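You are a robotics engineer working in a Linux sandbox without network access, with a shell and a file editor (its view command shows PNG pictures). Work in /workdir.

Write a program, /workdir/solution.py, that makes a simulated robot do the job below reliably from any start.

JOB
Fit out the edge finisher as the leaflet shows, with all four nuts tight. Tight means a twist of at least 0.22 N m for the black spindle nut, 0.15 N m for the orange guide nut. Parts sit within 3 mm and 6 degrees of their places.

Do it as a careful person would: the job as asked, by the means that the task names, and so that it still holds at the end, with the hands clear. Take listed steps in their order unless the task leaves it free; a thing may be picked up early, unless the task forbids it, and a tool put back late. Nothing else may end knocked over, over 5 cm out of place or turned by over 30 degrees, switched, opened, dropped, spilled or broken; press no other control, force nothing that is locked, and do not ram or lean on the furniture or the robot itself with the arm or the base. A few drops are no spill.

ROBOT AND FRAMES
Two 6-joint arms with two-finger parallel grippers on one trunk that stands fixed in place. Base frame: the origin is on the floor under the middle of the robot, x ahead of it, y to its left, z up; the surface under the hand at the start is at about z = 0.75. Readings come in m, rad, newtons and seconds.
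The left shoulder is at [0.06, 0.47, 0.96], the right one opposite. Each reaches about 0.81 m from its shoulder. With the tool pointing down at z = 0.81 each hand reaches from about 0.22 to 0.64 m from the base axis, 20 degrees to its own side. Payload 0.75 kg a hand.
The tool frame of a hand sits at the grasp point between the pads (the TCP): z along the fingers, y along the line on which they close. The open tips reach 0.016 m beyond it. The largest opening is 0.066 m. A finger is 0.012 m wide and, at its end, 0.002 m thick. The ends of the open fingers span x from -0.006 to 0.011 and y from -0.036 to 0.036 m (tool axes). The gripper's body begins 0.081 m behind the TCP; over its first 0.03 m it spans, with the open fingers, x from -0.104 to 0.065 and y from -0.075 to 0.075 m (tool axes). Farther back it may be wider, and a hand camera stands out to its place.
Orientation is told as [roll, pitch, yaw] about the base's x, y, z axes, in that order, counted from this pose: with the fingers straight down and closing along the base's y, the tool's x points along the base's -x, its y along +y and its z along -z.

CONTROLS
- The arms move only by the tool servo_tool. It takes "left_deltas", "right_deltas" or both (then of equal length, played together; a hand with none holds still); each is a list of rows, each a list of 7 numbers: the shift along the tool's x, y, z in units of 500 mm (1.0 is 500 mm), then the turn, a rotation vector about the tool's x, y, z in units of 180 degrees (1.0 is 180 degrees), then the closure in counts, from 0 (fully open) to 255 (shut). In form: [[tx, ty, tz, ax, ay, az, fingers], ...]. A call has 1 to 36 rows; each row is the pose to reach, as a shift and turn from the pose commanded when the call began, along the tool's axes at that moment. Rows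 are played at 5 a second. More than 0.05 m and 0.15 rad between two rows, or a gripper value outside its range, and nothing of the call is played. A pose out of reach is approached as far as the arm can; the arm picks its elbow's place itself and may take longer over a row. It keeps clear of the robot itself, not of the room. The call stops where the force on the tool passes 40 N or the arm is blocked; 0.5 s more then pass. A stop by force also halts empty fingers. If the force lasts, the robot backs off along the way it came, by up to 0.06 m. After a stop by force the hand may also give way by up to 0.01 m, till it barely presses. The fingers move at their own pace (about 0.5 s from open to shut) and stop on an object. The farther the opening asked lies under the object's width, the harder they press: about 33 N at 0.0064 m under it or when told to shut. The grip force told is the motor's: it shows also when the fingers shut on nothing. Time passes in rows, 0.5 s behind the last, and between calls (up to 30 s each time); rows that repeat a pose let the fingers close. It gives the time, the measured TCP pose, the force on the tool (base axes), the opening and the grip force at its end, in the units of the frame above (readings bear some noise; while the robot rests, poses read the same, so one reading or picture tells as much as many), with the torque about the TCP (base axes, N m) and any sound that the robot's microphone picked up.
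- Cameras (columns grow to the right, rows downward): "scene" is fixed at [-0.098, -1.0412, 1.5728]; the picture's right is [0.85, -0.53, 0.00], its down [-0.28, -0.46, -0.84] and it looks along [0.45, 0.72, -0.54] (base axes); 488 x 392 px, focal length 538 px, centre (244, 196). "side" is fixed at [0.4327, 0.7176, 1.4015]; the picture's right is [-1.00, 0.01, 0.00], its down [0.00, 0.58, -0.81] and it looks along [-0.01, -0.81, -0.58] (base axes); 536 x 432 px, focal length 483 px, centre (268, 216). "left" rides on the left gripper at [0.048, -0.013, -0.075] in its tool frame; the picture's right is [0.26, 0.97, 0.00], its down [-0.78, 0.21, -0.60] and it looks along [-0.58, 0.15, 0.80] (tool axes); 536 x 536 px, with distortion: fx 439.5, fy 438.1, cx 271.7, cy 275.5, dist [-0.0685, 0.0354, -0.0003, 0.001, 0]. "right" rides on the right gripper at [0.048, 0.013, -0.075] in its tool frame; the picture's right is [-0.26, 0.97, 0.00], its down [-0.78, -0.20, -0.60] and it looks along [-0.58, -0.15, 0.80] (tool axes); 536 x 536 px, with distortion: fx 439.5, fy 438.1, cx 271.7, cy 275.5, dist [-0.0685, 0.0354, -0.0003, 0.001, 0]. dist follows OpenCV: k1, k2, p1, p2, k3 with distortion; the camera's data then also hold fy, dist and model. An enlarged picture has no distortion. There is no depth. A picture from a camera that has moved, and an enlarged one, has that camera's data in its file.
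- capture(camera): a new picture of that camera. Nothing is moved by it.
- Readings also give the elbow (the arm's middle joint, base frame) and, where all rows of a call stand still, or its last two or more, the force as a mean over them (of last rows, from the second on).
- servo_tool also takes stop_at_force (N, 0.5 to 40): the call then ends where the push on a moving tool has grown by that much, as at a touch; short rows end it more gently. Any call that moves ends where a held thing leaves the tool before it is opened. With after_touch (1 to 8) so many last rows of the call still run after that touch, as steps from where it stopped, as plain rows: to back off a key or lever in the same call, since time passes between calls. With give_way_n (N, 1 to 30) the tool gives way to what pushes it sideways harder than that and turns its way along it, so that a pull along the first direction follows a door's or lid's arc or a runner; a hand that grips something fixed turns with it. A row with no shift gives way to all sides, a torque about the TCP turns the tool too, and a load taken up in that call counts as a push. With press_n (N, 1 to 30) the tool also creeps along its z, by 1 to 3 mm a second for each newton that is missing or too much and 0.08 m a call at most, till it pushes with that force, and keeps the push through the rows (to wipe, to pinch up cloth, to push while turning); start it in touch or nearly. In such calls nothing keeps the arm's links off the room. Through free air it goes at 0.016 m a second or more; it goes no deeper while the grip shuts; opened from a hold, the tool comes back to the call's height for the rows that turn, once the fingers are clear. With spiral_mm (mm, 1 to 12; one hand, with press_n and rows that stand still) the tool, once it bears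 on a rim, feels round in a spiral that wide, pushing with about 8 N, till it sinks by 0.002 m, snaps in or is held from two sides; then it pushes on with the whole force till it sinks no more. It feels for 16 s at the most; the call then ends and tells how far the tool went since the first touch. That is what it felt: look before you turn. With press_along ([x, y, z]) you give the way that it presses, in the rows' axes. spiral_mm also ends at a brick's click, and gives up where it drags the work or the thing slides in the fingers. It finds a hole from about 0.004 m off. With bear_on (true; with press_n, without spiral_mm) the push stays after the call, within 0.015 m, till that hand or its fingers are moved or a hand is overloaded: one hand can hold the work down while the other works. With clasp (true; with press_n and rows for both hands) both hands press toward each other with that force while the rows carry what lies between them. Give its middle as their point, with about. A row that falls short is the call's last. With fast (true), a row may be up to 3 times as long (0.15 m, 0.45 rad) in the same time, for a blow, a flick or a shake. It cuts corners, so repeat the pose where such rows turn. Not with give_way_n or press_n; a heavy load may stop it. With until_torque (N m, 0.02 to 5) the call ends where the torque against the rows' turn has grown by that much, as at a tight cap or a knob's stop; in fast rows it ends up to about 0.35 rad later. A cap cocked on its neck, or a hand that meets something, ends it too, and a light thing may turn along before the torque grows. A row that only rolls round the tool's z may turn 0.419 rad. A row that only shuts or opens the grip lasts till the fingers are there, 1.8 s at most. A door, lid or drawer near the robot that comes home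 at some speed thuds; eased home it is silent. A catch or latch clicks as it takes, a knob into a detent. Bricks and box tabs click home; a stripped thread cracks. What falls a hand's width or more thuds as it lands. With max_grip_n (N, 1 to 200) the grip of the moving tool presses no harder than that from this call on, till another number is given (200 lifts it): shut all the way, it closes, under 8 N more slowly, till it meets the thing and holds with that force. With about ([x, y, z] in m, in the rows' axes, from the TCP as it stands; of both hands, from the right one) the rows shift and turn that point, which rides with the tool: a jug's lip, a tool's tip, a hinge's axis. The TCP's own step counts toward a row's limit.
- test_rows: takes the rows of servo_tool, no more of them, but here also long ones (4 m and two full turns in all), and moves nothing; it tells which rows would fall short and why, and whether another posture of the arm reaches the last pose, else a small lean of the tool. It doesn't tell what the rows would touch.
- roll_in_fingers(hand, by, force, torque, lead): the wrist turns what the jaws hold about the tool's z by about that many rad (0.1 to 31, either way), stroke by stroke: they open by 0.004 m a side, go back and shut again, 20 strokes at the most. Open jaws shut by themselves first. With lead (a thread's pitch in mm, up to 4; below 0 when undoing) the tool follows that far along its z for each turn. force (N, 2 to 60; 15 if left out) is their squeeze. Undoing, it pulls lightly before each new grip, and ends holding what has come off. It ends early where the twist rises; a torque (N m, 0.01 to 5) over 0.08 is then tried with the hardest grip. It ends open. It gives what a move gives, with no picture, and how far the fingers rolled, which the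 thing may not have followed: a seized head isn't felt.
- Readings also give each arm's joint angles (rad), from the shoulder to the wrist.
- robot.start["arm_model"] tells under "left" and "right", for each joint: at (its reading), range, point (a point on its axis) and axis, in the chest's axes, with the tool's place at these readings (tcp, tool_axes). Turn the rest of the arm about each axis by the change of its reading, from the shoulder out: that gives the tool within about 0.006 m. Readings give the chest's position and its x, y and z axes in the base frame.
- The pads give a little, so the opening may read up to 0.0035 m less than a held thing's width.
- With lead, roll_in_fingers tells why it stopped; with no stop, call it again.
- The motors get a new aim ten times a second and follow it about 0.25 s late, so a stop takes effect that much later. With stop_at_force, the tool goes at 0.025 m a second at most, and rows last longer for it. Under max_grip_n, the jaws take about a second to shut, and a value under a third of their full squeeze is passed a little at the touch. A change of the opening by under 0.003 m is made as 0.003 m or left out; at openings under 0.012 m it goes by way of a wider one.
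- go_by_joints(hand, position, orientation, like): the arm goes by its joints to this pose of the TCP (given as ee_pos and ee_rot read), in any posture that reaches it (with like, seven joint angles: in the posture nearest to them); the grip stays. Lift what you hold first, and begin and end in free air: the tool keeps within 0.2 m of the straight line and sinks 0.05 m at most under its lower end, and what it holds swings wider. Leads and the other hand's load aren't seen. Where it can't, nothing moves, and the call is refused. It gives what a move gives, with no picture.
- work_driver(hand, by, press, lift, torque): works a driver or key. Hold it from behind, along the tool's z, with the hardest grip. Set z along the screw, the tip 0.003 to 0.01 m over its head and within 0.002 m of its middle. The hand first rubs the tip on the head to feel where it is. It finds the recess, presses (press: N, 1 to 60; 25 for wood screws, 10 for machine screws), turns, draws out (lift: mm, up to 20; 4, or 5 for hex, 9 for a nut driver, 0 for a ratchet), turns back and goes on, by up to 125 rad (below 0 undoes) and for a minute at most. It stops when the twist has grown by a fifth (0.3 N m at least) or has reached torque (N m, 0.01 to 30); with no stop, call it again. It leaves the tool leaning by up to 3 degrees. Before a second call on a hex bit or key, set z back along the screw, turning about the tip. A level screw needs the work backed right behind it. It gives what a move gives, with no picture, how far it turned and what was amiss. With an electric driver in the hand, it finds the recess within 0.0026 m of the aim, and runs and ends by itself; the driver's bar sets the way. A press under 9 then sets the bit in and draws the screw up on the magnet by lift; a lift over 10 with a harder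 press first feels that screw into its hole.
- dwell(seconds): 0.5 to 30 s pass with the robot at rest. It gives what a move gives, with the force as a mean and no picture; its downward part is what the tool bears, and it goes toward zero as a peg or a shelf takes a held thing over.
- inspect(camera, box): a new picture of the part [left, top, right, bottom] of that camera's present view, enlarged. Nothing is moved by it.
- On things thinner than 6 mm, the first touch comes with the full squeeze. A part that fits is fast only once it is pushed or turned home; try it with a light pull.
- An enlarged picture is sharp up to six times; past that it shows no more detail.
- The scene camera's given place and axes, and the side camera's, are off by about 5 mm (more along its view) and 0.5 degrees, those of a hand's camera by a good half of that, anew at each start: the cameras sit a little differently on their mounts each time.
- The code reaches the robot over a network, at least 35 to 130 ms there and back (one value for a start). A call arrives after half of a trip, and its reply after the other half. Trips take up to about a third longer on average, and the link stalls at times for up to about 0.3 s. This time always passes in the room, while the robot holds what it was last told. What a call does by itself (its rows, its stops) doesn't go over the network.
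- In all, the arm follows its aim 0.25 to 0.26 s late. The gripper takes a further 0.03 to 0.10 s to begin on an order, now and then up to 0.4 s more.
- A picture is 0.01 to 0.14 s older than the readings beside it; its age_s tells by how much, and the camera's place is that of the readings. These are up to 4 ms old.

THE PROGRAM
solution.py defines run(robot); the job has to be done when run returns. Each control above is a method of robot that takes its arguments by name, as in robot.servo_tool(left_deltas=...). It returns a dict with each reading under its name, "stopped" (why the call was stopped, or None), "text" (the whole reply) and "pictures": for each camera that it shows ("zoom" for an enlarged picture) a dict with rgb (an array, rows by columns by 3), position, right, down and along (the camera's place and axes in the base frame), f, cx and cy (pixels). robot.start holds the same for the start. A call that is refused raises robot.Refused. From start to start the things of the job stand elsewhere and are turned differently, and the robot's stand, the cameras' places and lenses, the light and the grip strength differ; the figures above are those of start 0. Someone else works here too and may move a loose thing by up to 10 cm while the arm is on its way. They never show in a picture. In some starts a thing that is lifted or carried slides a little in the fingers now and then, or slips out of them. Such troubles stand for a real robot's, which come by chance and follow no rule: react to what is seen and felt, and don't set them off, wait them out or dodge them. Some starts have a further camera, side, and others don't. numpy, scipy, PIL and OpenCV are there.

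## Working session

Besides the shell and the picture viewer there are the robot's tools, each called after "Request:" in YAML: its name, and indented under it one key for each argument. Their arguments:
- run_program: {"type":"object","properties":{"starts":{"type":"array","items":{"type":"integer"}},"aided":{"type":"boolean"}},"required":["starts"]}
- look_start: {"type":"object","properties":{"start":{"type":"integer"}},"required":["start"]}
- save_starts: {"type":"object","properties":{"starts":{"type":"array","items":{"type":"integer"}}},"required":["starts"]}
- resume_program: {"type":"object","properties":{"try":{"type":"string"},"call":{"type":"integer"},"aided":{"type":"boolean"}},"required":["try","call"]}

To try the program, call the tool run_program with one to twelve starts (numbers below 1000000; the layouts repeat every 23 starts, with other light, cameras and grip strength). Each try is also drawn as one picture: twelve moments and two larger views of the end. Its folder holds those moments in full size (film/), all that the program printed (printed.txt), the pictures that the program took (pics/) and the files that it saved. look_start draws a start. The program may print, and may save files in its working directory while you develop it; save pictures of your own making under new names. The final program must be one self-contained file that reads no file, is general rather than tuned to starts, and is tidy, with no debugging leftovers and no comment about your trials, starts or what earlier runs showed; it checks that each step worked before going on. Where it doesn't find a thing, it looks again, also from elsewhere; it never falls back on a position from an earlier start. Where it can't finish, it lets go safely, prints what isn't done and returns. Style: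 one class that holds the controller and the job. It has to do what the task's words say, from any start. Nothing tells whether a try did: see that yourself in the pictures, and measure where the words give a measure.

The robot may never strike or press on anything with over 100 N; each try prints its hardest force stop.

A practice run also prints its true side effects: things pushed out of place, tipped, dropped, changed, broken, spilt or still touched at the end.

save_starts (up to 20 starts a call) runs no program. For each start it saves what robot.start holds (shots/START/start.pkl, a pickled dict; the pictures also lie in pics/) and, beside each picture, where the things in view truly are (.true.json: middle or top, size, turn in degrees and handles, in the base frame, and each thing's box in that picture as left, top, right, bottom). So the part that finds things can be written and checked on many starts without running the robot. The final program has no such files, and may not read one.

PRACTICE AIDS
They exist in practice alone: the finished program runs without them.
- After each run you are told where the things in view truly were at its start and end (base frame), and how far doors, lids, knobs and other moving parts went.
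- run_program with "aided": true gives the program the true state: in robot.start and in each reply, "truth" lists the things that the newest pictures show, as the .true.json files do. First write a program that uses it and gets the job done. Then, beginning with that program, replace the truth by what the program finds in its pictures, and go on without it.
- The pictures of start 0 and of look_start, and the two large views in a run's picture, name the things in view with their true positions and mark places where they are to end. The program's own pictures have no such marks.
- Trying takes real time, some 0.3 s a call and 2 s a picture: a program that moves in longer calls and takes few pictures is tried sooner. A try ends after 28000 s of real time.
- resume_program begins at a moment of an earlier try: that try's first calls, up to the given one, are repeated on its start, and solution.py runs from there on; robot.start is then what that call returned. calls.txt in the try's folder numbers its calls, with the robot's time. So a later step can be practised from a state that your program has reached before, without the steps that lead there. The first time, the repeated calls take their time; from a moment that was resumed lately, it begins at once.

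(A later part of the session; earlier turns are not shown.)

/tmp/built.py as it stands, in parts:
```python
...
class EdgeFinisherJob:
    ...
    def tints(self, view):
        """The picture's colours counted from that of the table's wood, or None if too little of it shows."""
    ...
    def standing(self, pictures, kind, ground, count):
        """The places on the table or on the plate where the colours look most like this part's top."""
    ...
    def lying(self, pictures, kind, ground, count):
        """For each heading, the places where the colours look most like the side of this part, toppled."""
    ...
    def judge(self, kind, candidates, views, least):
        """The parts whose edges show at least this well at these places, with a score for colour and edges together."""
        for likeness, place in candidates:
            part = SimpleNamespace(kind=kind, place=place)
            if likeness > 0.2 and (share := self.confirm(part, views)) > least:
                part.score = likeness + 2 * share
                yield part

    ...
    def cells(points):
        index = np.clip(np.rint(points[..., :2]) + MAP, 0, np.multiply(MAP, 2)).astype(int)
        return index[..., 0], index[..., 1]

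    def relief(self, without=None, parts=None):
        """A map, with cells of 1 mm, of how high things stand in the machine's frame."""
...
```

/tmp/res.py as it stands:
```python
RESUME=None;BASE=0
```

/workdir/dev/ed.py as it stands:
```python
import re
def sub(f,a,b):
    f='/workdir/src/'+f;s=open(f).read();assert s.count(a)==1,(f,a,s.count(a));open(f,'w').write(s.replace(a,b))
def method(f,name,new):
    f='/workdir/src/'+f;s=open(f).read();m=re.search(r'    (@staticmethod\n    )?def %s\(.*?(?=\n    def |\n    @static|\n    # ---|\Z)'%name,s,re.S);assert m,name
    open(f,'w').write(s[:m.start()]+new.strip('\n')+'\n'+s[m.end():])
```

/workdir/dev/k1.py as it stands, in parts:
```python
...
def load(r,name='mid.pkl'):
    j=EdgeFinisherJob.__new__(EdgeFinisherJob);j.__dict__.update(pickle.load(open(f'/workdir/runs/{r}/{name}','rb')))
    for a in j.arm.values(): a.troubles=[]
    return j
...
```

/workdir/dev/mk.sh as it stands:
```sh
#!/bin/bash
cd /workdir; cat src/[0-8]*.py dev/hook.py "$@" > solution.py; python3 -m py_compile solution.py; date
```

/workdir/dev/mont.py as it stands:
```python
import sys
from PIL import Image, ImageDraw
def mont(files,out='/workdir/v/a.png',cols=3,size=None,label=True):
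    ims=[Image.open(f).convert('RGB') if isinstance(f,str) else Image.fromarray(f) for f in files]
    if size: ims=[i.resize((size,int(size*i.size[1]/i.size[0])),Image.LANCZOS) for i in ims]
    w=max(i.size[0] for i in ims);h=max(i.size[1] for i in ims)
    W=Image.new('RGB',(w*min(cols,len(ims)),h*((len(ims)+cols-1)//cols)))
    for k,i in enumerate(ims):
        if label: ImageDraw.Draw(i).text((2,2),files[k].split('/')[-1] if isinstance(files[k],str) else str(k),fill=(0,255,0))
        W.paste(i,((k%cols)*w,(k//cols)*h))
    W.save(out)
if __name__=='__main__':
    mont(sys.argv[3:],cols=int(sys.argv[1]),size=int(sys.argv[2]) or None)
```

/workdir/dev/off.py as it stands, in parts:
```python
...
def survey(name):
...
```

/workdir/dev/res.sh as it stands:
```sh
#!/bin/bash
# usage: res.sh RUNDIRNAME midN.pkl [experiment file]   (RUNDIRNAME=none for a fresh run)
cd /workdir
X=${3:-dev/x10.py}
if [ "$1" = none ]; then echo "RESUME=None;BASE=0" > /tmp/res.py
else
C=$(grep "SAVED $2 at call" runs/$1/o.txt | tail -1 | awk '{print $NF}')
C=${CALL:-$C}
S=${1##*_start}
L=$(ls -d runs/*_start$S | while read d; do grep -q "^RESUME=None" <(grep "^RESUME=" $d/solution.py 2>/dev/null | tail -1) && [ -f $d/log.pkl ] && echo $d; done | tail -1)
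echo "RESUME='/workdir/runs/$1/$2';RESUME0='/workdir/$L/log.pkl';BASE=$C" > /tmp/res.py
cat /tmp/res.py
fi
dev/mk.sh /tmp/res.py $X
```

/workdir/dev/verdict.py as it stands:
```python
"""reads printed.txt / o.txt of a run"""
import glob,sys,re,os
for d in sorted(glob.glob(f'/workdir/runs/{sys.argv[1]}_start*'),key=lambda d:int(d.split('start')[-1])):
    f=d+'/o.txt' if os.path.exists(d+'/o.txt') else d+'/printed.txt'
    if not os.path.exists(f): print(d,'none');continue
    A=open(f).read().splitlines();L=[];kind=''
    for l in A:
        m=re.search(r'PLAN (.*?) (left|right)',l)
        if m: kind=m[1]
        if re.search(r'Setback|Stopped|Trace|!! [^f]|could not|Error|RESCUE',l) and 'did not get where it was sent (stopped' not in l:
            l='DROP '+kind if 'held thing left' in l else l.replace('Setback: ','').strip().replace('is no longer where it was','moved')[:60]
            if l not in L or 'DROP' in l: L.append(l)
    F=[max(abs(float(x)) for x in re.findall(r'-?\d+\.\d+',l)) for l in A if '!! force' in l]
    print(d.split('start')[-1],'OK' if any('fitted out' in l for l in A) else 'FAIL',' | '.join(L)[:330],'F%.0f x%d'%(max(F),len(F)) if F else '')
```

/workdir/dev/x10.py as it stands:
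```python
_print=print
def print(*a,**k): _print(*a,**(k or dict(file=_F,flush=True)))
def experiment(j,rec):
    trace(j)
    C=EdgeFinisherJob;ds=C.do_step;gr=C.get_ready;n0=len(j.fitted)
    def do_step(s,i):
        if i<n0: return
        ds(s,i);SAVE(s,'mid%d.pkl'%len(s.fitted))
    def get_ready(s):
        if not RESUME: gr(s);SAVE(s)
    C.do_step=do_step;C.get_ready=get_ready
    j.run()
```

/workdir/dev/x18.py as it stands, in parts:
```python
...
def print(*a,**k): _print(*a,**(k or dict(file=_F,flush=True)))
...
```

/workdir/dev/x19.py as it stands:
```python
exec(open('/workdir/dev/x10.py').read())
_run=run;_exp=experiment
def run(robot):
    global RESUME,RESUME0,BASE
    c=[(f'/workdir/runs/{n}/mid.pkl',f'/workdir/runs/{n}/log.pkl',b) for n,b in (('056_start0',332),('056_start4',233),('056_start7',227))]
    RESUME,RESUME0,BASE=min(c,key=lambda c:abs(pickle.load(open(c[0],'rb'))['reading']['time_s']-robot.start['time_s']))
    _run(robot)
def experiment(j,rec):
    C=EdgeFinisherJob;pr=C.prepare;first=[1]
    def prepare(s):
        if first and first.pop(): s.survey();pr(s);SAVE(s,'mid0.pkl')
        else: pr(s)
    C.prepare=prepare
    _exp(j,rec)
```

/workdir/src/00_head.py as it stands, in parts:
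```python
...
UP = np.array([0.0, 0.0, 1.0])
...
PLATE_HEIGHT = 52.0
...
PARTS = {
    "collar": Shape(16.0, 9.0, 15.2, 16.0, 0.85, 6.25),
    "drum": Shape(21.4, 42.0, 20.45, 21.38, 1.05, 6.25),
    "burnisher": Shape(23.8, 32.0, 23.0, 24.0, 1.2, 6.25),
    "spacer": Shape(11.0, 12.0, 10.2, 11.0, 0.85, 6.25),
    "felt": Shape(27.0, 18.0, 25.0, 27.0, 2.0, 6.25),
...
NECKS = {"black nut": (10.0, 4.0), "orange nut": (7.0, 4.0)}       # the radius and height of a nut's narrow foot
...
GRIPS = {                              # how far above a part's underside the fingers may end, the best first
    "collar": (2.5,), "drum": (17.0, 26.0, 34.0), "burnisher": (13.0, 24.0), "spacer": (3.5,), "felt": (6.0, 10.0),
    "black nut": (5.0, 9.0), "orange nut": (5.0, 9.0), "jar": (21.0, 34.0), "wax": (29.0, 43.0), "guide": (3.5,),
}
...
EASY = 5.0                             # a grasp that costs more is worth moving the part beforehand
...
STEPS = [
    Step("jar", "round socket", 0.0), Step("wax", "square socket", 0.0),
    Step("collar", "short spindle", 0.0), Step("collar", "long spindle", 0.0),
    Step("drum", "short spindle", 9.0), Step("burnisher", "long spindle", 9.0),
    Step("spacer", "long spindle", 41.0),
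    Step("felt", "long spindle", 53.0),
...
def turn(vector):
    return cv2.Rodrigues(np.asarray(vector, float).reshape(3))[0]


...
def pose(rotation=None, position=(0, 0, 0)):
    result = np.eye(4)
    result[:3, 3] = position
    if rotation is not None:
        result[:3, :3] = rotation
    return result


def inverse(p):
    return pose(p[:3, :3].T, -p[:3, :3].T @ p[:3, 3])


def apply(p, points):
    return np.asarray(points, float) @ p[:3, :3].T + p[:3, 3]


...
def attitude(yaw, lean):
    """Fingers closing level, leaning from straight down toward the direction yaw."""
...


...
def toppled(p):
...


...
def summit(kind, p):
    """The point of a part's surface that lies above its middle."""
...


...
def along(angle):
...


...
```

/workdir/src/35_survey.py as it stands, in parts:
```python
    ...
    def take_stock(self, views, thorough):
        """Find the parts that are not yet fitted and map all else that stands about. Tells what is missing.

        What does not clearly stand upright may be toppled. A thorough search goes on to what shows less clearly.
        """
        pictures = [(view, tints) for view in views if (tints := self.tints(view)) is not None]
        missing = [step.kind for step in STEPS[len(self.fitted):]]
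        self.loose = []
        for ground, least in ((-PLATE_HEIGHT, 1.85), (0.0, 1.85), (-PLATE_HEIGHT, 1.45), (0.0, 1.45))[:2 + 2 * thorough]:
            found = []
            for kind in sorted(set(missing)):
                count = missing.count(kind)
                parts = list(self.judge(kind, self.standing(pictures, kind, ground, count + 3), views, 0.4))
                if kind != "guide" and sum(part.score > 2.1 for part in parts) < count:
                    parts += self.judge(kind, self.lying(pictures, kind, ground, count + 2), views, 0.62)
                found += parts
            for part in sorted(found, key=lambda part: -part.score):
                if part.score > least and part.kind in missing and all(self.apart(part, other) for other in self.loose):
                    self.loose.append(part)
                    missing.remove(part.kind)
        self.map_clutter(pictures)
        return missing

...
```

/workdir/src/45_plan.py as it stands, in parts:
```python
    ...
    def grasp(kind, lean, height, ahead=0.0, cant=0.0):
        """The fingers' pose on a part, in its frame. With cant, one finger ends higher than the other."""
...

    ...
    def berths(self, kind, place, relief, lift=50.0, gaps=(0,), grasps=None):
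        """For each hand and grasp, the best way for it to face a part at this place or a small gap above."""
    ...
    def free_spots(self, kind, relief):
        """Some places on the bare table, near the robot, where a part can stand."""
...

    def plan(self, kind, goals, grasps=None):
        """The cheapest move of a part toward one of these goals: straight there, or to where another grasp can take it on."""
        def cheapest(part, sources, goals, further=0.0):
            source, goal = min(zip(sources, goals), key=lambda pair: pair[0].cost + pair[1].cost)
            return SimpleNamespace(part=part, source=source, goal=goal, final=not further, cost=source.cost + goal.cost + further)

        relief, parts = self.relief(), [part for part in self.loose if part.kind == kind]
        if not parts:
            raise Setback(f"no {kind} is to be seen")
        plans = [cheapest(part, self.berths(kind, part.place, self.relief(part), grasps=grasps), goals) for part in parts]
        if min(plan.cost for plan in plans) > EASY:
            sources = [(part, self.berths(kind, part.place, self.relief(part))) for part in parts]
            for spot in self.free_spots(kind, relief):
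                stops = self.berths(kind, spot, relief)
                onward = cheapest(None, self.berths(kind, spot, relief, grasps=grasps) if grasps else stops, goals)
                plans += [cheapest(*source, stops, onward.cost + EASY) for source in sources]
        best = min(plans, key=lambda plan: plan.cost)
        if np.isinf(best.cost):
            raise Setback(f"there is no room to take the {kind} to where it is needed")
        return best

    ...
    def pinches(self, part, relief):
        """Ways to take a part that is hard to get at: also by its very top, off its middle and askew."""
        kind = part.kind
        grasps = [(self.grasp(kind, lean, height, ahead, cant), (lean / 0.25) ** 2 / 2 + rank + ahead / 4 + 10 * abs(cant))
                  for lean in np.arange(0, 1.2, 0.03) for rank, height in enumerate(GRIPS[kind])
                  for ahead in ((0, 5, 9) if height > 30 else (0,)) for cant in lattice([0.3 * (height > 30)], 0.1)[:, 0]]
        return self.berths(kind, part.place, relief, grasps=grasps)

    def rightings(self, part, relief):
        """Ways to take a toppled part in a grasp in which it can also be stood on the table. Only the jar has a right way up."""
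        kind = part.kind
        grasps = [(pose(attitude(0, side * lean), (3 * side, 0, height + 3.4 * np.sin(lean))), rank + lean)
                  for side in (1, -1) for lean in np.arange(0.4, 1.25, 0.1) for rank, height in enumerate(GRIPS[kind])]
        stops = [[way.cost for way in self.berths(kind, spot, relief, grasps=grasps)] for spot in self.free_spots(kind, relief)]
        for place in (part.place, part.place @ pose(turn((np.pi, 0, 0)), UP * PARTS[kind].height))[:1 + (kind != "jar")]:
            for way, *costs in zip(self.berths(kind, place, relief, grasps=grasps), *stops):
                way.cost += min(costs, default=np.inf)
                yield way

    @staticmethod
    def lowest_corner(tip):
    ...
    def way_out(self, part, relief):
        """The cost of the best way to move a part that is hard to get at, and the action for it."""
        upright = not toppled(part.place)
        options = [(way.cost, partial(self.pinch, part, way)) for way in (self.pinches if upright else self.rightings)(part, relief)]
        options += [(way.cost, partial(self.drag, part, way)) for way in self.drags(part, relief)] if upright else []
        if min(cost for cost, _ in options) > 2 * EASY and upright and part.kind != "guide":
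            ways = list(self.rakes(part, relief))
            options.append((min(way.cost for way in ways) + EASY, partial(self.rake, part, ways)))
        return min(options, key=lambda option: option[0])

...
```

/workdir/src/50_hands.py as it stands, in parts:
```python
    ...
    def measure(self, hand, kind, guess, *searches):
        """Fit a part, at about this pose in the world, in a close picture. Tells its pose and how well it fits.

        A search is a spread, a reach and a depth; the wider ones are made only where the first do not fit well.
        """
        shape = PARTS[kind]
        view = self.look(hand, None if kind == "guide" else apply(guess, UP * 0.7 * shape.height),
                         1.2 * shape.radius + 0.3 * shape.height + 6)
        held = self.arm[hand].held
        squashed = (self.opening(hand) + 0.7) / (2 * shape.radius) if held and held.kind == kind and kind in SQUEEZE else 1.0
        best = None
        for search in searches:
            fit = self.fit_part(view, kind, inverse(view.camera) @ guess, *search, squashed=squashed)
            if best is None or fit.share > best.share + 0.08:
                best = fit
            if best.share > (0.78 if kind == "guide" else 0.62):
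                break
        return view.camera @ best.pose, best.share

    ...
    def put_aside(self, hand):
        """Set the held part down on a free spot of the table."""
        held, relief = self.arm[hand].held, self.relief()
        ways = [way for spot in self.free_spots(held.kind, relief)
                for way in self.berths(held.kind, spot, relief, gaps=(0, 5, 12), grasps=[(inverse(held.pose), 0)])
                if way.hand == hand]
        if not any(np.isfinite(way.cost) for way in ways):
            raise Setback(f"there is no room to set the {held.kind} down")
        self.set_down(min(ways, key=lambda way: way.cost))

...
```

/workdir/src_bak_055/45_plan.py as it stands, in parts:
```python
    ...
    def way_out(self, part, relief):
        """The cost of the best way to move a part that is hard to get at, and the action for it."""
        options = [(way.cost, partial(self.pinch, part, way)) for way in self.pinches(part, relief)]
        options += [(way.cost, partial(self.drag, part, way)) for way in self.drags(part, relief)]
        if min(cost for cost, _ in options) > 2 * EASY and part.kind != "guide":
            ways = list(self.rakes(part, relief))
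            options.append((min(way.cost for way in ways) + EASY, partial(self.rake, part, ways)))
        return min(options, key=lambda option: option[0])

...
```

Request:
resume_program:
  try: "056_start4"
  call: 233
  aided: true

```text
start 4: the program ran to its end; ended at 2573 s after 1325 calls; force stops 0; side effects: none; picture: runs/059_start4/film.png
truly, at the start (base frame, m): steel collar middle [0.292, 0.232, 0.754], turned 123.0 degrees; sanding drum middle [0.537, 0.274, 0.771], turned -158.0 degrees; steel collar middle [0.222, 0.315, 0.754], turned -121.0 degrees; steel collar middle [0.339, -0.15, 0.754], turned -97.0 degrees; grooved burnisher middle [0.336, 0.019, 0.766], turned 171.0 degrees; brass spacer middle [0.415, -0.317, 0.756], turned -12.0 degrees; felt buff middle [0.698, -0.209, 0.759], turned -83.0 degrees; steel collar middle [0.494, -0.183, 0.754], turned -91.0 degrees; strap guide middle [0.256, -0.13, 0.756], turned 92.0 degrees; beeswax stick middle [0.617, -0.217, 0.777], turned -55.0 degrees; little gum jar middle [0.344, 0.161, 0.77], turned 165.0 degrees; black spindle nut middle [0.327, 0.358, 0.758], turned 0.0 degrees; orange guide nut middle [0.355, 0.227, 0.758], turned -11.0 degrees; black spindle nut middle [0.336, -0.271, 0.758], turned 46.0 degrees; orange guide nut middle [0.309, -0.072, 0.758], turned 13.0 degrees; leaflet middle [0.736, 0.085, 0.883], turned -89.0 degrees
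truly, at the end (base frame, m): steel collar middle [0.457, 0.061, 0.806], turned 133.0 degrees; sanding drum middle [0.457, 0.06, 0.832], turned -37.0 degrees; steel collar middle [0.457, 0.059, 0.857], turned -61.0 degrees; steel collar middle [0.457, -0.04, 0.877], turned -77.0 degrees; grooved burnisher middle [0.457, -0.04, 0.827], turned -139.0 degrees; brass spacer middle [0.457, -0.04, 0.849], turned 57.0 degrees; felt buff middle [0.457, -0.04, 0.864], turned 172.0 degrees; steel collar middle [0.457, -0.04, 0.806], turned -71.0 degrees; strap guide middle [0.386, 0.011, 0.808], turned 90.0 degrees; beeswax stick middle [0.506, -0.095, 0.829], turned -90.0 degrees; little gum jar middle [0.502, 0.113, 0.822], turned -177.0 degrees; black spindle nut middle [0.457, 0.06, 0.87], turned -41.0 degrees; orange guide nut middle [0.385, 0.105, 0.822], turned -57.0 degrees; black spindle nut middle [0.457, -0.04, 0.89], turned 15.0 degrees; orange guide nut middle [0.385, -0.085, 0.822], turned -7.0 degrees; scrap tray middle [0.395, -0.433, 0.763], turned -90.0 degrees
```

```bash
cd /workdir; tail -22 runs/058_start0/o.txt | cut -c1-250; echo; grep -n -A14 "PLAN orange" runs/057_start7/o.txt | grep -v stroke | head -42 | cut -c1-200; sed -i 's/|Error|RESCUE/|Error/' dev/verdict.py; python3 dev/verdict.py 059;python3 dev/verdict.py 057
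```

```text
Setback: there is no room to set the burnisher down.
Setback: there is no room to set the burnisher down.
Setback: there is no room to set the burnisher down.
Stopped: the jar could not be fitted to the round socket.
The hands could not be cleared: there is no room to set the burnisher down.
Not done: the jar on the round socket.
Not done: the wax on the square socket.
Not done: the collar on the short spindle.
Not done: the collar on the long spindle.
Not done: the drum on the short spindle.
Not done: the burnisher on the long spindle.
Not done: the spacer on the long spindle.
Not done: the felt on the long spindle.
Not done: the collar on the short spindle.
Not done: the collar on the long spindle.
Not done: the black nut on the short spindle.
Not done: the black nut on the long spindle.
Not done: the guide on the studs.
Not done: the orange nut on the left stud.
Not done: the orange nut on the right stud.
follow errors mean [ 0.02 -0.    0.11] sd [0.99 1.08 1.35] 56
overtravel [[1.0, 1.3, 1.4, 1.4], [0.8, 2.5, 2.8, 2.8]]

344:#1520 PLAN orange nut left lean 0.00 z 5.0 from [-123.  281.] yaw -0.35 w 43 c 0.1 to [-60.  95.  22.] yaw -0.70 c 0.0 
345-#1525    locate d [0.1 0.  0. ] [ 0. -0.  0.] share 0.83 at [-122.7  281.5  -52. ] tilt [-0. -0.] w 44.0 ([0.324, 0.342, 0.758], -139.0, 0)
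346-#1536    see_hold d [0.5 0.2 0.7] [0.2 0.3 0. ] share 0.84 at [-121.6  281.6  -26.3] tilt [ 0.2 -0.4] w 23.8 ([0.325, 0.342, 0.784], -139.0, 0)
347-#1542    see_hold d [ 0.2  0.2 -0.1] [ 0.2 -0.2 -0. ] share 0.75 at [-60.3  95.5  34.5] tilt [ 0.1 -0.3] w 23.8 ([0.385, 0.156, 0.844], -159.0, 0)
348-#1544    sight [-0.72 -0.67 -0.35] [-0.    0.    0.02]
349-#1550    sink left 0.3 in 4 F [3.0, -1.0, 2.0] [-60.7  94.1  21. ]
350-#1552    see_hold d [-0.2  0.  -0.3] [0.1 0.1 0. ] share 0.74 at [-60.8  94.2  20.8] tilt [-0.  -0.4] w 23.8 ([0.385, 0.155, 0.831], -160.0, 0)
351-#1553       start_thread Tz -0.07 T [0.05, 0.1, 0.06] F [7.0, -7.0, -6.0] yaw -3.01 w 23.9
352-#1553    let go at [-60.4  94.   17.8] tilt [-0.3  0. ] F [7.0, -7.0, -6.0]
353-#1555 STROKES left lean 0.0 [ 1.64 -3.16]
354-#1567    gauge d [-0.2 -1.2 -0. ] [-0.1  0.1  0. ] share 0.80 at [-60.7  94.2  17.7] tilt [ 0.2 -0. ] w 37.0 ([0.385, 0.155, 0.828], 69.0, 0)
356-#1575    gauge d [-0.2 -1.1  0.4] [-0.2  0.3 -0. ] share 0.79 at [-60.7  94.3  17.4] tilt [ 0.4 -0. ] w 36.8 ([0.385, 0.155, 0.827], 163.0, 0)
358-#1583    gauge d [-0.2 -1.2 -0.2] [-0.2  0.1  0. ] share 0.80 at [-60.8  94.2  16.3] tilt [0.2 0.1] w 36.8 ([0.385, 0.155, 0.826], -106.0, 0)
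--
399:#1671 PLAN orange nut right lean 0.00 z 5.0 from [  62. -302.] yaw 0.52 w 43 c 0.0 to [-60. -95.  22.] yaw 0.87 c 0.0 
400-#1677    locate d [-6.9 -1.3 -0. ] [0. 0. 0.] share 0.15 at [  57.  -306.3  -52. ] tilt [0. 0.] w 42.0 ([0.506, -0.241, 0.763], -174.0, 90)
401-Setback: the orange nut is no longer where it was.
402-#1683    gauge d [ -3.    0.4 -13.3] [-0.3 -0.3 -0. ] share 0.27 at [-62.  -97.    3.7] tilt [-0.4 -0. ] w 42.0 ([0.385, 0.155, 0.822], 164.0, 0)
403-#1685    gauge d [-13.4   3.2   6.4] [-0.7 -0.6  0. ] share 0.19 at [ -70.9 -103.2   38.4] tilt [-1.  0.] w 42.0 ([0.385, 0.155, 0.822], 164.0, 0)
404-#1730 STOCK missing [] [] weakest [('orange nut', 2.14)]
405:#1730 PLAN orange nut right lean 0.00 z 5.0 from [  61. -302.] yaw -0.35 w 43 c 0.3 to [-60. -95.  22.] yaw 0.87 c 0.0 
406-#1734    locate d [-0.   2.9 -1. ] [7.9 3.2 0. ] share 0.26 at [  62.5 -299.5  -53. ] tilt [ 0.3 -8.5] w 43.0 ([0.506, -0.241, 0.763], -174.0, 90)
407-Setback: the orange nut is no longer where it was.
408-#1740    gauge d [ -4.2   0.9 -11.1] [0.4 0.6 0. ] share 0.30 at [-63.2 -97.6   5.9] tilt [0.7 0.2] w 43.0 ([0.385, 0.155, 0.822], 164.0, 0)
409-#1742    gauge d [-12.6   3.1   5.1] [-0.  -0.4  0. ] share 0.18 at [ -70.3 -102.6   37.1] tilt [-0.3 -0.3] w 43.0 ([0.385, 0.155, 0.822], 164.0, 0)
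410-#1787 STOCK missing [] [] weakest [('orange nut', 2.11)]
411:#1787 PLAN orange nut right lean 0.00 z 5.0 from [  62. -302.] yaw 1.40 w 43 c 0.3 to [-60. -95.  22.] yaw 0.87 c 0.0 
412-#1791    locate d [ 0.5 -0.3  0. ] [-0. -0. -0.] share 0.21 at [  61.9 -301.2  -52. ] tilt [-0. -0.] w 43.0 ([0.506, -0.241, 0.763], -174.0, 90)
413-Setback: the orange nut is no longer where it was.
414-#1797    gauge d [ -4.2   0.7 -10. ] [-0.1 -0.   0. ] share 0.29 at [-63.  -97.8   7. ] tilt [-0.1  0. ] w 43.0 ([0.385, 0.155, 0.822], 164.0, 0)
415-#1799    gauge d [-11.9   2.6   4.1] [ 0.1 -0.4  0. ] share 0.16 at [ -69.4 -102.4   36.1] tilt [-0.2 -0.4] w 43.0 ([0.385, 0.155, 0.822], 164.0, 0)
416-#1844 STOCK missing [] [('orange nut', array([  61., -300.]), -1.48)] weakest [('orange nut', 2.39)]
417-#1844 RESCUE pinch orange nut right at [  60. -292.] cost 5.2 lean 0.57 head 1.66 cant 0.00 [3.  0.  7.9]
418-#1848    locate d [-2.2  0.8  0.3] [-0.5  0.1 -0. ] share 0.62 at [  60.8 -292.6  -37.3] tilt [  5.9 -57. ] w 43.0 ([0.506, -0.241, 0.763], -174.0, 90)
419-#1858    see_hold d [-0.1 -1.7 -0.5] [ 0.3  1.2 -0. ] share 0.63 at [  57.4 -292.6  -13.9] tilt [  5.9 -57. ] w 23.8 ([0.503, -0.241, 0.786], -174.0, 90)
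420-#1864    see_hold d [-2.6  0.7 -0.1] [0.1 1.6 0. ] share 0.65 at [-142.4 -183.4  -26.5] tilt [-2.   0.7] w 23.8 ([0.3, -0.121, 0.783], 6.0, 1)
421-#1869    sink left -1.4 in 4 F [-2.0, -2.0, 3.0] [-144.7 -181.4  -49.3]
422-#1869    let go at [-144.7 -181.4  -49.3] tilt [-0.3 -0.1] F [-2.0, -2.0, 3.0]
423-#1871   now [array([-145., -181.])]
424:#1871 PLAN orange nut right lean 0.00 z 5.0 from [-145. -181.] yaw 1.05 w 43 c 0.0 to [-60. -95.  22.] yaw 0.87 c 0.0 
425-#1876    locate d [2.1 7.1 0.2] [-0.  -0.1 -0. ] share 0.82 at [-149.9 -176.1  -51.8] tilt [-0.1 -0.1] w 42.7 ([0.295, -0.116, 0.758], 6.0, 0)
426:#1876 PLAN orange nut right lean 0.00 z 5.0 from [-150. -176.] yaw 1.05 w 43 c 0.0 to [-60. -95.  22.] yaw 0.87 c 0.0 
4 OK  
7 OK the orange nut moved. 
```

```bash
cd /workdir; head -40 runs/058_start0/o.txt | grep -v "Not done" | cut -c1-260; ls runs/*/views.pkl | tr '\n' ' '
```

```text
#375 STOCK missing [] [('wax', array([-79., 278.]), 1.29), ('drum', array([ 145., -148.]), 1.1), ('orange nut', array([ -50., -194.]), -1.84), ('jar', array([ 65., 196.]), -2.9), ('felt', array([-145.,  191.]), 1.72), ('spacer', array([  59., -165.]), 1.3), ('
#375 RESCUE pinch wax left at [-86. 252.] cost 6.3 lean 0.67 head -1.84 cant -0.00 [-3.   0.  45.7]
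#380    locate d [ 0.5 -0.   0.2] [-0.2 -0.1  0. ] share 0.63 at [-86.4 252.2 -41.5] tilt [16.1 55. ] w 38.0 ([0.366, 0.188, 0.76], 164.0, 90)
#387    see_hold d [-0.1 -0.7 -0.9] [ 0.  -0.1  0. ] share 0.75 at [-88.  251.9 -16.4] tilt [16.2 55. ] w 18.7 ([0.365, 0.188, 0.785], 164.0, 90)
#392    see_hold d [-0.6  0.4 -1.8] [-0.7 -0.8  0.4] share 0.73 at [-122.1  251.2  -33.1] tilt [-1.   0.7] w 18.7 ([0.323, 0.162, 0.798], -90.0, 180)
#397    sink left 0.2 in 4 F [-5.0, 4.0, 4.0] [-121.6  250.3  -52.8]
#397    let go at [-121.6  250.3  -52.8] tilt [-0.1 -0.1] F [-5.0, 4.0, 4.0]
#400   now [array([-121.,  250.])]
#400 RESCUE drag collar right at [134.  40.] cost 3.7 lean 0.50 head 1.11 cant 0.23 [ 26. -97.   0.]
#406    locate d [-0.6  1.   1.4] [ 3.5  2.  -0. ] share 0.85 at [133.5  40.7 -50.6] tilt [ 2.  -3.5] w 0.0 
#417    sink left 2.0 in 6 F [-11.0, -7.0, 8.0] 
#464 STOCK missing [] [('drum', array([ 144., -148.]), 1.1), ('orange nut', array([ -49., -195.]), -1.83), ('jar', array([ 65., 195.]), -2.91), ('felt', array([-146.,  191.]), 1.72), ('spacer', array([  59., -165.]), 1.3), ('burnisher', array([ 128., -211.]), 
#464   now [array([ -74., -238.]), array([  81., -268.]), array([ 64., 275.]), array([161., -52.])]
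#464 RESCUE pinch burnisher right at [ 126. -227.] cost 12.3 lean 0.43 head -1.68 cant 0.00 [13.1  0.  16.1]
#468    locate d [-0.6  0.2 -0.5] [ 0.3 -0.  -0. ] share 0.61 at [ 125.8 -227.8  -27.6] tilt [ 6.8 56.9] w 59.9 
#479    see_hold d [ 1.6  0.8 -0.1] [ 0.2 -0.2  0. ] share 0.69 at [ 127.3 -225.9    0. ] tilt [ 7.1 56.9] w 46.1 
Setback: there is no room to set the burnisher down.
Setback: there is no room to set the burnisher down.
Setback: there is no room to set the burnisher down.
Setback: there is no room to set the burnisher down.
Setback: there is no room to set the burnisher down.
Setback: there is no room to set the burnisher down.
Setback: there is no room to set the burnisher down.
Stopped: the jar could not be fitted to the round socket.
The hands could not be cleared: there is no room to set the burnisher down.
runs/026_start0/views.pkl runs/026_start1/views.pkl runs/026_start10/views.pkl runs/026_start11/views.pkl runs/026_start2/views.pkl runs/026_start3/views.pkl runs/026_start4/views.pkl runs/026_start5/views.pkl runs/026_start6/views.pkl runs/026_start8/views.pkl runs/026_start9/views.pkl runs/041_start0/views.pkl runs/041_start1/views.pkl runs/041_start10/views.pkl runs/041_start11/views.pkl runs/041_start2/views.pkl runs/041_start3/views.pkl runs/041_start5/views.pkl runs/041_start7/views.pkl runs/041_start8/views.pkl runs/041_start9/views.pkl runs/056_start0/views.pkl runs/056_start4/views.pkl runs/056_start7/views.pkl 
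```

```bash
cd /workdir/dev; cat > e_tmp.py <<'EOF'
from ed import *
sub('35_survey.py','part.score > 2.1 for','part.score > 2.3 for')
sub('45_plan.py','''    def plan(self, kind, goals, grasps=None):''','''    def stops(self, kind, relief, grasps, gaps=(0,)):
        """For each free spot, the ways to put a part there in these grasps: upright or, at a high cost, on its side."""
        radius, height = PARTS[kind][:2]
        for spot in self.free_spots(kind, relief):
            yield self.berths(kind, spot, relief, gaps=gaps, grasps=grasps)
            for side in (1, -1) if kind != "guide" else ():
                place = spot @ pose(turn((0, side * np.pi / 2, 0)), (-side * height / 2, 0, radius))
                yield self.berths(kind, place, relief, grasps=[(grasp, effort + 4 * EASY) for grasp, effort in grasps])

    def plan(self, kind, goals, grasps=None):''')
method('45_plan.py','rightings','''    def rightings(self, part, relief):
        """Ways to take a toppled part in a grasp in which it can be put down better. Some parts have a right way up."""
        kind = part.kind
        grasps = [(pose(attitude(0, side * lean), (3 * side, 0, height + 3.4 * np.sin(lean))), rank + lean)
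                  for side in (1, -1) for lean in np.arange(0.4, 1.65, 0.1) for rank, height in enumerate(GRIPS[kind])]
        stops, ways = [[way.cost for way in ways] for ways in self.stops(kind, relief, grasps)], []
        for place in (part.place, part.place @ pose(turn((np.pi, 0, 0)), UP * PARTS[kind].height))[:1 + (kind not in ("jar", *NECKS))]:
            for way, *costs in zip(self.berths(kind, place, relief, grasps=grasps), *stops):
                way.cost += min(costs, default=np.inf)
                ways.append(way)
        return ways
''')
sub('45_plan.py','''        kind = part.kind
        grasps = [(self.grasp(kind, lean, height, ahead, cant)''','''        if toppled(part.place):
            return self.rightings(part, relief)
        kind = part.kind
        grasps = [(self.grasp(kind, lean, height, ahead, cant)''')
sub('45_plan.py','(self.pinches if upright else self.rightings)(part, relief)','self.pinches(part, relief)')
sub('50_hands.py','''        held, relief = self.arm[hand].held, self.relief()
        ways = [way for spot in self.free_spots(held.kind, relief)
                for way in self.berths(held.kind, spot, relief, gaps=(0, 5, 12), grasps=[(inverse(held.pose), 0)])
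                if way.hand == hand]
''','''        held = self.arm[hand].held
        ways = [way for ways in self.stops(held.kind, self.relief(), [(inverse(held.pose), 0)], (0, 5, 12))
                for way in ways if way.hand == hand]
''')
EOF
python3 e_tmp.py; cat tp1.py
```

```text
from k1 import *
rng=np.random.default_rng(0)
runs=['055_start%d'%s for s in (58,59,60,62,64,65,66,67,68)]
res={}
for it in range(int(sys.argv[1])):
    kind=['wax','jar','drum','burnisher','black nut','orange nut'][it%6];r,H=PARTS[kind][:2]
    idx=[s.kind for s in STEPS].index(kind)
    j=load(runs[rng.integers(len(runs))],'mid%d.pkl'%idx if idx else 'mid.pkl')
    part=[p for p in j.loose if p.kind==kind][0];rel=j.relief(part)
    free=cv2.distanceTransform((rel<=-PLATE_HEIGHT).astype('u1'),cv2.DIST_L2,5)
    while True:
        c=part.place[:3,3]+np.r_[rng.normal(0,50,2),r]
        if free[j.cells(c)]>np.hypot(r,H/2)+2: break
    yaw=rng.uniform(0,6.28);t=time.time()
    grasps=[(pose(attitude(0,L),(3*np.sign(L),0,h+3.4*abs(np.sin(L)))),rank) for L in np.r_[np.arange(.4,1.25,.1),-np.arange(.4,1.25,.1)] for rank,h in enumerate(GRIPS[kind])]
    stops=np.min([[w.cost for w in j.berths(kind,s,rel,grasps=grasps)] for s in j.free_spots(kind,rel)],0)
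    best=(np.inf,)
    for y in (yaw,yaw+np.pi)[:1+(kind!='jar')]:
        place=pose(turn(UP*y)@turn((0,np.pi/2,0)),c-along(y)*H/2)
        S=j.berths(kind,place,rel,grasps=grasps);k=np.argmin([s.cost for s in S]+stops)
        s=S[k];best=min(best,(s.cost+stops[k],s.cost,stops[k],np.arctan2(s.grasp[0,2],-s.grasp[2,2]),s.grasp[2,3],s.hand[0]))
    res.setdefault(kind,[]).append(best[0])
    if it<18 or not np.isfinite(best[0]): print(kind,apply(j.machine,c)[:2].round(),c[:2].round(),'yaw %.1f'%yaw,[round(float(b),1) if not isinstance(b,str) else b for b in best],'%.1fs'%(time.time()-t))
print({k:(np.isfinite(v).mean().round(2),np.median(v).round(1)) for k,v in res.items()})
```

```bash
cd /workdir/dev; cat > tp1.py <<'EOF'
from k1 import *
rng=np.random.default_rng(0)
runs=['055_start%d'%s for s in (58,59,60,62,64,65,66,67,68)]
res={}
for it in range(int(sys.argv[1])):
    kind=['wax','jar','drum','burnisher','black nut','orange nut'][it%6];r,H=PARTS[kind][:2]
    idx=[s.kind for s in STEPS].index(kind)
    j=load(runs[rng.integers(len(runs))],'mid%d.pkl'%idx if idx else 'mid.pkl')
    part=[p for p in j.loose if p.kind==kind][0];rel=j.relief(part)
    free=cv2.distanceTransform((rel<=-PLATE_HEIGHT).astype('u1'),cv2.DIST_L2,5)
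    while True:
        c=part.place[:3,3]+np.r_[rng.normal(0,50,2),r]
        if free[j.cells(c)]>np.hypot(r,H/2)+2: break
    y=rng.uniform(0,6.28);t=time.time();cs=[]
    part.place=pose(turn(UP*y)@turn((0,np.pi/2,0)),c-along(y)*H/2)
    for k in range(3):
        w=min(j.pinches(part,rel),key=lambda w:w.cost);cs.append(round(float(w.cost),1))
        if not np.isfinite(w.cost): break
        g=min([x for xs in j.stops(kind,rel,[(w.grasp,0)],(0,5,12)) for x in xs if x.hand==w.hand],key=lambda x:x.cost);part.place=g.place
        if not toppled(g.place): break
    res.setdefault(kind,[]).append(not toppled(part.place))
    if len(cs)>1 or toppled(part.place): print(kind,apply(j.machine,c)[:2].round(),c[:2].round(),'yaw %.1f'%y,cs,'%.1fs'%(time.time()-t))
print({k:np.mean(v).round(2) for k,v in res.items()})
EOF
cat > tp7.py <<'EOF'
from off import *
for name in sys.argv[1:]:
    j,vs,T=survey(name);vs=vs[:14];j.fitted=[];j.loose=[]
    pics=[(v,t) for v in vs if (t:=j.tints(v)) is not None];out=[]
    for kind in PARTS:
        if kind=='guide': continue
        n=[s.kind for s in STEPS].count(kind)
        U=sorted(j.judge(kind,j.standing(pics,kind,-52,n+3),vs,.4),key=lambda p:-p.score)[:n]
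        L=sorted(j.judge(kind,j.lying(pics,kind,-52,n+2),vs,.62),key=lambda p:-p.score)[:1]
        if L: out.append((kind,round(float(U[-1].score),2),round(float(L[0].score),2),round(float(min(np.linalg.norm((summit(kind,L[0].place)-u.place[:3,3])[:2]) for u in U)))))
    print(name,out,flush=True)
EOF
(timeout 560 python3 tp1.py 48 > /tmp/a.txt 2>&1 & timeout 560 python3 tp7.py 041_start0 041_start1 041_start2 041_start3 041_start5 041_start7 041_start8 > /tmp/b.txt 2>&1; wait); cat /tmp/a.txt /tmp/b.txt | tr -d "'"
```

```text
drum [377.  83.] [-72. 172.] yaw 5.1 [22.9, 4.6] 2.0s
black nut [ 341. -145.] [-166. -104.] yaw 0.8 [22.3, 6.6] 1.9s
orange nut [338. 384.] [-53. 321.] yaw 3.9 [23.6, 23.1, 23.1] 2.6s
wax [316.  -4.] [-133.  -60.] yaw 2.5 [22.9, 7.8] 1.0s
drum [581. 230.] [ 92. 166.] yaw 0.9 [23.9, 4.0] 2.1s
jar [454. 330.] [-43. 273.] yaw 2.8 [22.9, 8.7] 1.9s
orange nut [ 484. -154.] [  37. -208.] yaw 0.9 [23.1, 22.7, 5.5] 1.9s
jar [488. 178.] [ 39. 268.] yaw 5.8 [22.9, 6.9] 1.3s
burnisher [ 208. -253.] [-187. -316.] yaw 4.8 [inf] 0.5s
orange nut [327. 148.] [-171.  285.] yaw 2.7 [23.0, 5.3] 1.0s
wax [ 654. -234.] [ 163. -298.] yaw 1.5 [inf] 0.3s
black nut [288. 269.] [-104.  207.] yaw 2.6 [23.4, 13.3] 1.4s
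orange nut [ 682. -142.] [ 134. -154.] yaw 5.2 [inf] 0.4s
orange nut [442. 266.] [-46. 204.] yaw 5.5 [22.9, 7.9] 1.3s
black nut [501.  57.] [  3. 191.] yaw 4.2 [inf] 0.5s
orange nut [ 630. -192.] [  82. -204.] yaw 3.8 [22.5, 3.8] 1.2s
jar [587. 152.] [137. 242.] yaw 0.5 [inf] 0.5s
orange nut [ 455. -152.] [   8. -206.] yaw 1.2 [23.4, 22.7, 5.5] 1.8s
{wax: np.float64(0.88), jar: np.float64(0.88), drum: np.float64(1.0), burnisher: np.float64(0.88), black nut: np.float64(0.88), orange nut: np.float64(0.75)}
041_start0 [(collar, 2.58, 1.76, 12), (burnisher, 2.53, 1.72, 8), (spacer, 2.73, 1.78, 2), (felt, 2.52, 1.91, 218), (black nut, 2.66, 1.82, 1), (orange nut, 2.6, 2.03, 2), (jar, 2.54, 1.79, 3)]
```

```bash
cd /workdir; dev/res.sh none x dev/x19.py
```

```text
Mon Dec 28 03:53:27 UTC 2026
```

Request:
resume_program:
  try: "056_start0"
  call: 332
  aided: true

```text
start 0: the program ran to its end; ended at 3345 s after 1753 calls; force stops 0; side effects: none; picture: runs/060_start0/film.png
truly, at the start (base frame, m): steel collar middle [0.509, 0.185, 0.754], turned -93.0 degrees; sanding drum middle [0.276, 0.052, 0.771], turned 106.0 degrees; steel collar middle [0.579, -0.049, 0.756], turned 102.0 degrees; steel collar middle [0.371, -0.328, 0.754], turned -95.0 degrees; grooved burnisher middle [0.589, -0.168, 0.766], turned -120.0 degrees; brass spacer middle [0.285, -0.271, 0.756], turned 144.0 degrees; felt buff middle [0.444, -0.327, 0.759], turned -75.0 degrees; steel collar middle [0.526, -0.358, 0.754], turned -43.0 degrees; strap guide middle [0.269, -0.113, 0.756], turned -102.0 degrees; beeswax stick middle [0.569, -0.259, 0.777], turned -6.0 degrees; little gum jar middle [0.566, 0.211, 0.77], turned 136.0 degrees; black spindle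 nut middle [0.492, 0.259, 0.758], turned 11.0 degrees; orange guide nut middle [0.283, 0.206, 0.758], turned -2.0 degrees; black spindle nut middle [0.34, -0.211, 0.758], turned -92.0 degrees; orange guide nut middle [0.583, -0.39, 0.758], turned -62.0 degrees; care tray middle [0.396, 0.4, 0.764], turned -90.0 degrees
truly, at the end (base frame, m): steel collar middle [0.457, -0.14, 0.877], turned -154.0 degrees; sanding drum middle [0.457, -0.04, 0.832], turned 122.0 degrees; steel collar middle [0.457, -0.04, 0.857], turned 127.0 degrees; steel collar middle [0.457, -0.141, 0.806], turned -35.0 degrees; grooved burnisher middle [0.457, -0.14, 0.827], turned -48.0 degrees; brass spacer middle [0.456, -0.14, 0.849], turned 110.0 degrees; felt buff middle [0.457, -0.14, 0.864], turned 18.0 degrees; steel collar middle [0.456, -0.04, 0.806], turned -3.0 degrees; strap guide middle [0.386, -0.09, 0.808], turned -90.0 degrees; beeswax stick middle [0.504, -0.196, 0.829], turned 90.0 degrees; little gum jar middle [0.503, 0.013, 0.822], turned -25.0 degrees; black spindle nut middle [0.457, -0.14, 0.89], turned -162.0 degrees; orange guide nut middle [0.385, 0.005, 0.822], turned -33.0 degrees; black spindle nut middle [0.457, -0.04, 0.87], turned -100.0 degrees; orange guide nut middle [0.301, 0.043, 0.762], turned 0.0 degrees; scrap tray middle [0.395, -0.533, 0.763], turned -90.0 degrees
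```

```bash
cd /workdir; python3 dev/verdict.py 060; grep -E "RESCUE|STOCK|Setback|now" runs/060_start0/o.txt | cut -c1-150 | tail -32; grep -A9 "RESCUE pinch orange" runs/060_start0/o.txt | head -24 | cut -c1-220
```

```text
0 FAIL there is no room to take the orange nut to where it is neede | Stopped: the orange nut could not be fitted to the right stu 
#581   now [array([-63., 199.])]
#581 RESCUE pinch jar left at [ 85. 200.] cost 8.5 lean 0.47 head 0.26 cant -0.00 [ 3.  0. 24.]
#611   now [array([-38., 267.])]
#611 RESCUE pinch felt right at [-144.  182.] cost 11.0 lean 0.77 head 1.73 cant -0.00 [-3.   0.  12.4]
#643   now [array([-146., -278.])]
#643 RESCUE pinch spacer right at [  58. -171.] cost 11.2 lean 0.87 head 1.32 cant -0.00 [-3.   0.   5.7]
#673   now [array([-180.,  115.])]
#673 RESCUE pinch drum left at [-63. 199.] cost 0.0 lean 0.00 head 0.00 cant 0.00 [ 0.  0. 17.]
#703   now [array([-64., 189.])]
#703 RESCUE pinch drum left at [-64. 189.] cost 0.0 lean 0.00 head 0.00 cant 0.00 [ 0.  0. 17.]
#732   now [array([-109.,  258.])]
#732 RESCUE pinch wax left at [-183.  240.] cost 0.1 lean 0.00 head 0.00 cant 0.00 [ 0.  0. 29.]
#754   now [array([-183.,  232.])]
#754 RESCUE pinch wax left at [-183.  232.] cost 0.1 lean 0.00 head 0.00 cant 0.00 [ 0.  0. 29.]
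#779   now [array([-182.,  229.])]
#779 RESCUE pinch wax left at [-182.  229.] cost 0.1 lean 0.00 head 0.00 cant 0.00 [ 0.  0. 29.]
#800   now [array([-184.,  232.])]
#800 RESCUE pinch wax left at [-184.  232.] cost 0.1 lean 0.00 head 0.00 cant 0.00 [ 0.  0. 29.]
#825   now [array([-182.,  230.])]
#825 RESCUE pinch wax left at [-182.  230.] cost 0.1 lean 0.00 head 0.00 cant 0.00 [ 0.  0. 29.]
#850   now [array([-183.,  231.])]
Setback: there is no room to take the orange nut to where it is needed.
#1876 STOCK missing [] [('orange nut', array([-144.,  133.]), -1.59)] weakest [('orange nut', 2.28)]
Setback: there is no room to take the orange nut to where it is needed.
#1928 STOCK missing [] [('orange nut', array([-144.,  133.]), -1.58)] weakest [('orange nut', 2.27)]
Setback: there is no room to take the orange nut to where it is needed.
#1980 STOCK missing [] [('orange nut', array([-144.,  133.]), -1.58)] weakest [('orange nut', 2.28)]
Setback: there is no room to take the orange nut to where it is needed.
#2032 STOCK missing [] [('orange nut', array([-144.,  133.]), -1.58)] weakest [('orange nut', 2.26)]
Setback: there is no room to take the orange nut to where it is needed.
#2084 STOCK missing [] [('orange nut', array([-144.,  133.]), -1.59)] weakest [('orange nut', 2.3)]
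Setback: there is no room to take the orange nut to where it is needed.
#524 RESCUE pinch orange nut right at [ -47. -187.] cost 23.3 lean 0.17 head 1.30 cant 0.00 [-3.   0.   8.4]
#529    locate d [ 0.9 -0.4  0.4] [0.  0.1 0. ] share 0.59 at [ -47.2 -187.2  -38.6] tilt [-15.5 -55.1] w 42.7 
#536    see_hold d [ 1.6 -0.8  0.5] [ 0.2 -0.6  0. ] share 0.73 at [ -46.3 -187.6  -12. ] tilt [-15.4 -55.2] w 23.2 
#541    see_hold d [-0.4  0.2  0.4] [-0.1 -0.  -0. ] share 0.73 at [-143.8  139.5  -18.5] tilt [  0.3 -57.3] w 23.2 
#547    sink left 3.8 in 5 F [-6.0, -12.0, 7.0] [-143.2  141.   -36.8]
#547    let go at [-143.2  141.   -36.8] tilt [ -0.3 -57.3] F [-6.0, -12.0, 7.0]
#550   now [array([-162.,  296.]), array([-143.,  140.])]
#550 RESCUE pinch drum left at [-40. 263.] cost 0.0 lean 0.00 head 0.00 cant 0.00 [ 0.  0. 17.]
#556    locate d [ 0.1 -1.3  0.2] [-0.   0.1 -0. ] share 0.77 at [-40.7 262.  -51.8] tilt [ 0.1 -0. ] w 60.8 
#564    see_hold d [ 0.5 -0.  -0. ] [-0.5 -0.  -0. ] share 0.65 at [-40.9 262.9 -27.9] tilt [0.6 0.3] w 39.8 
```

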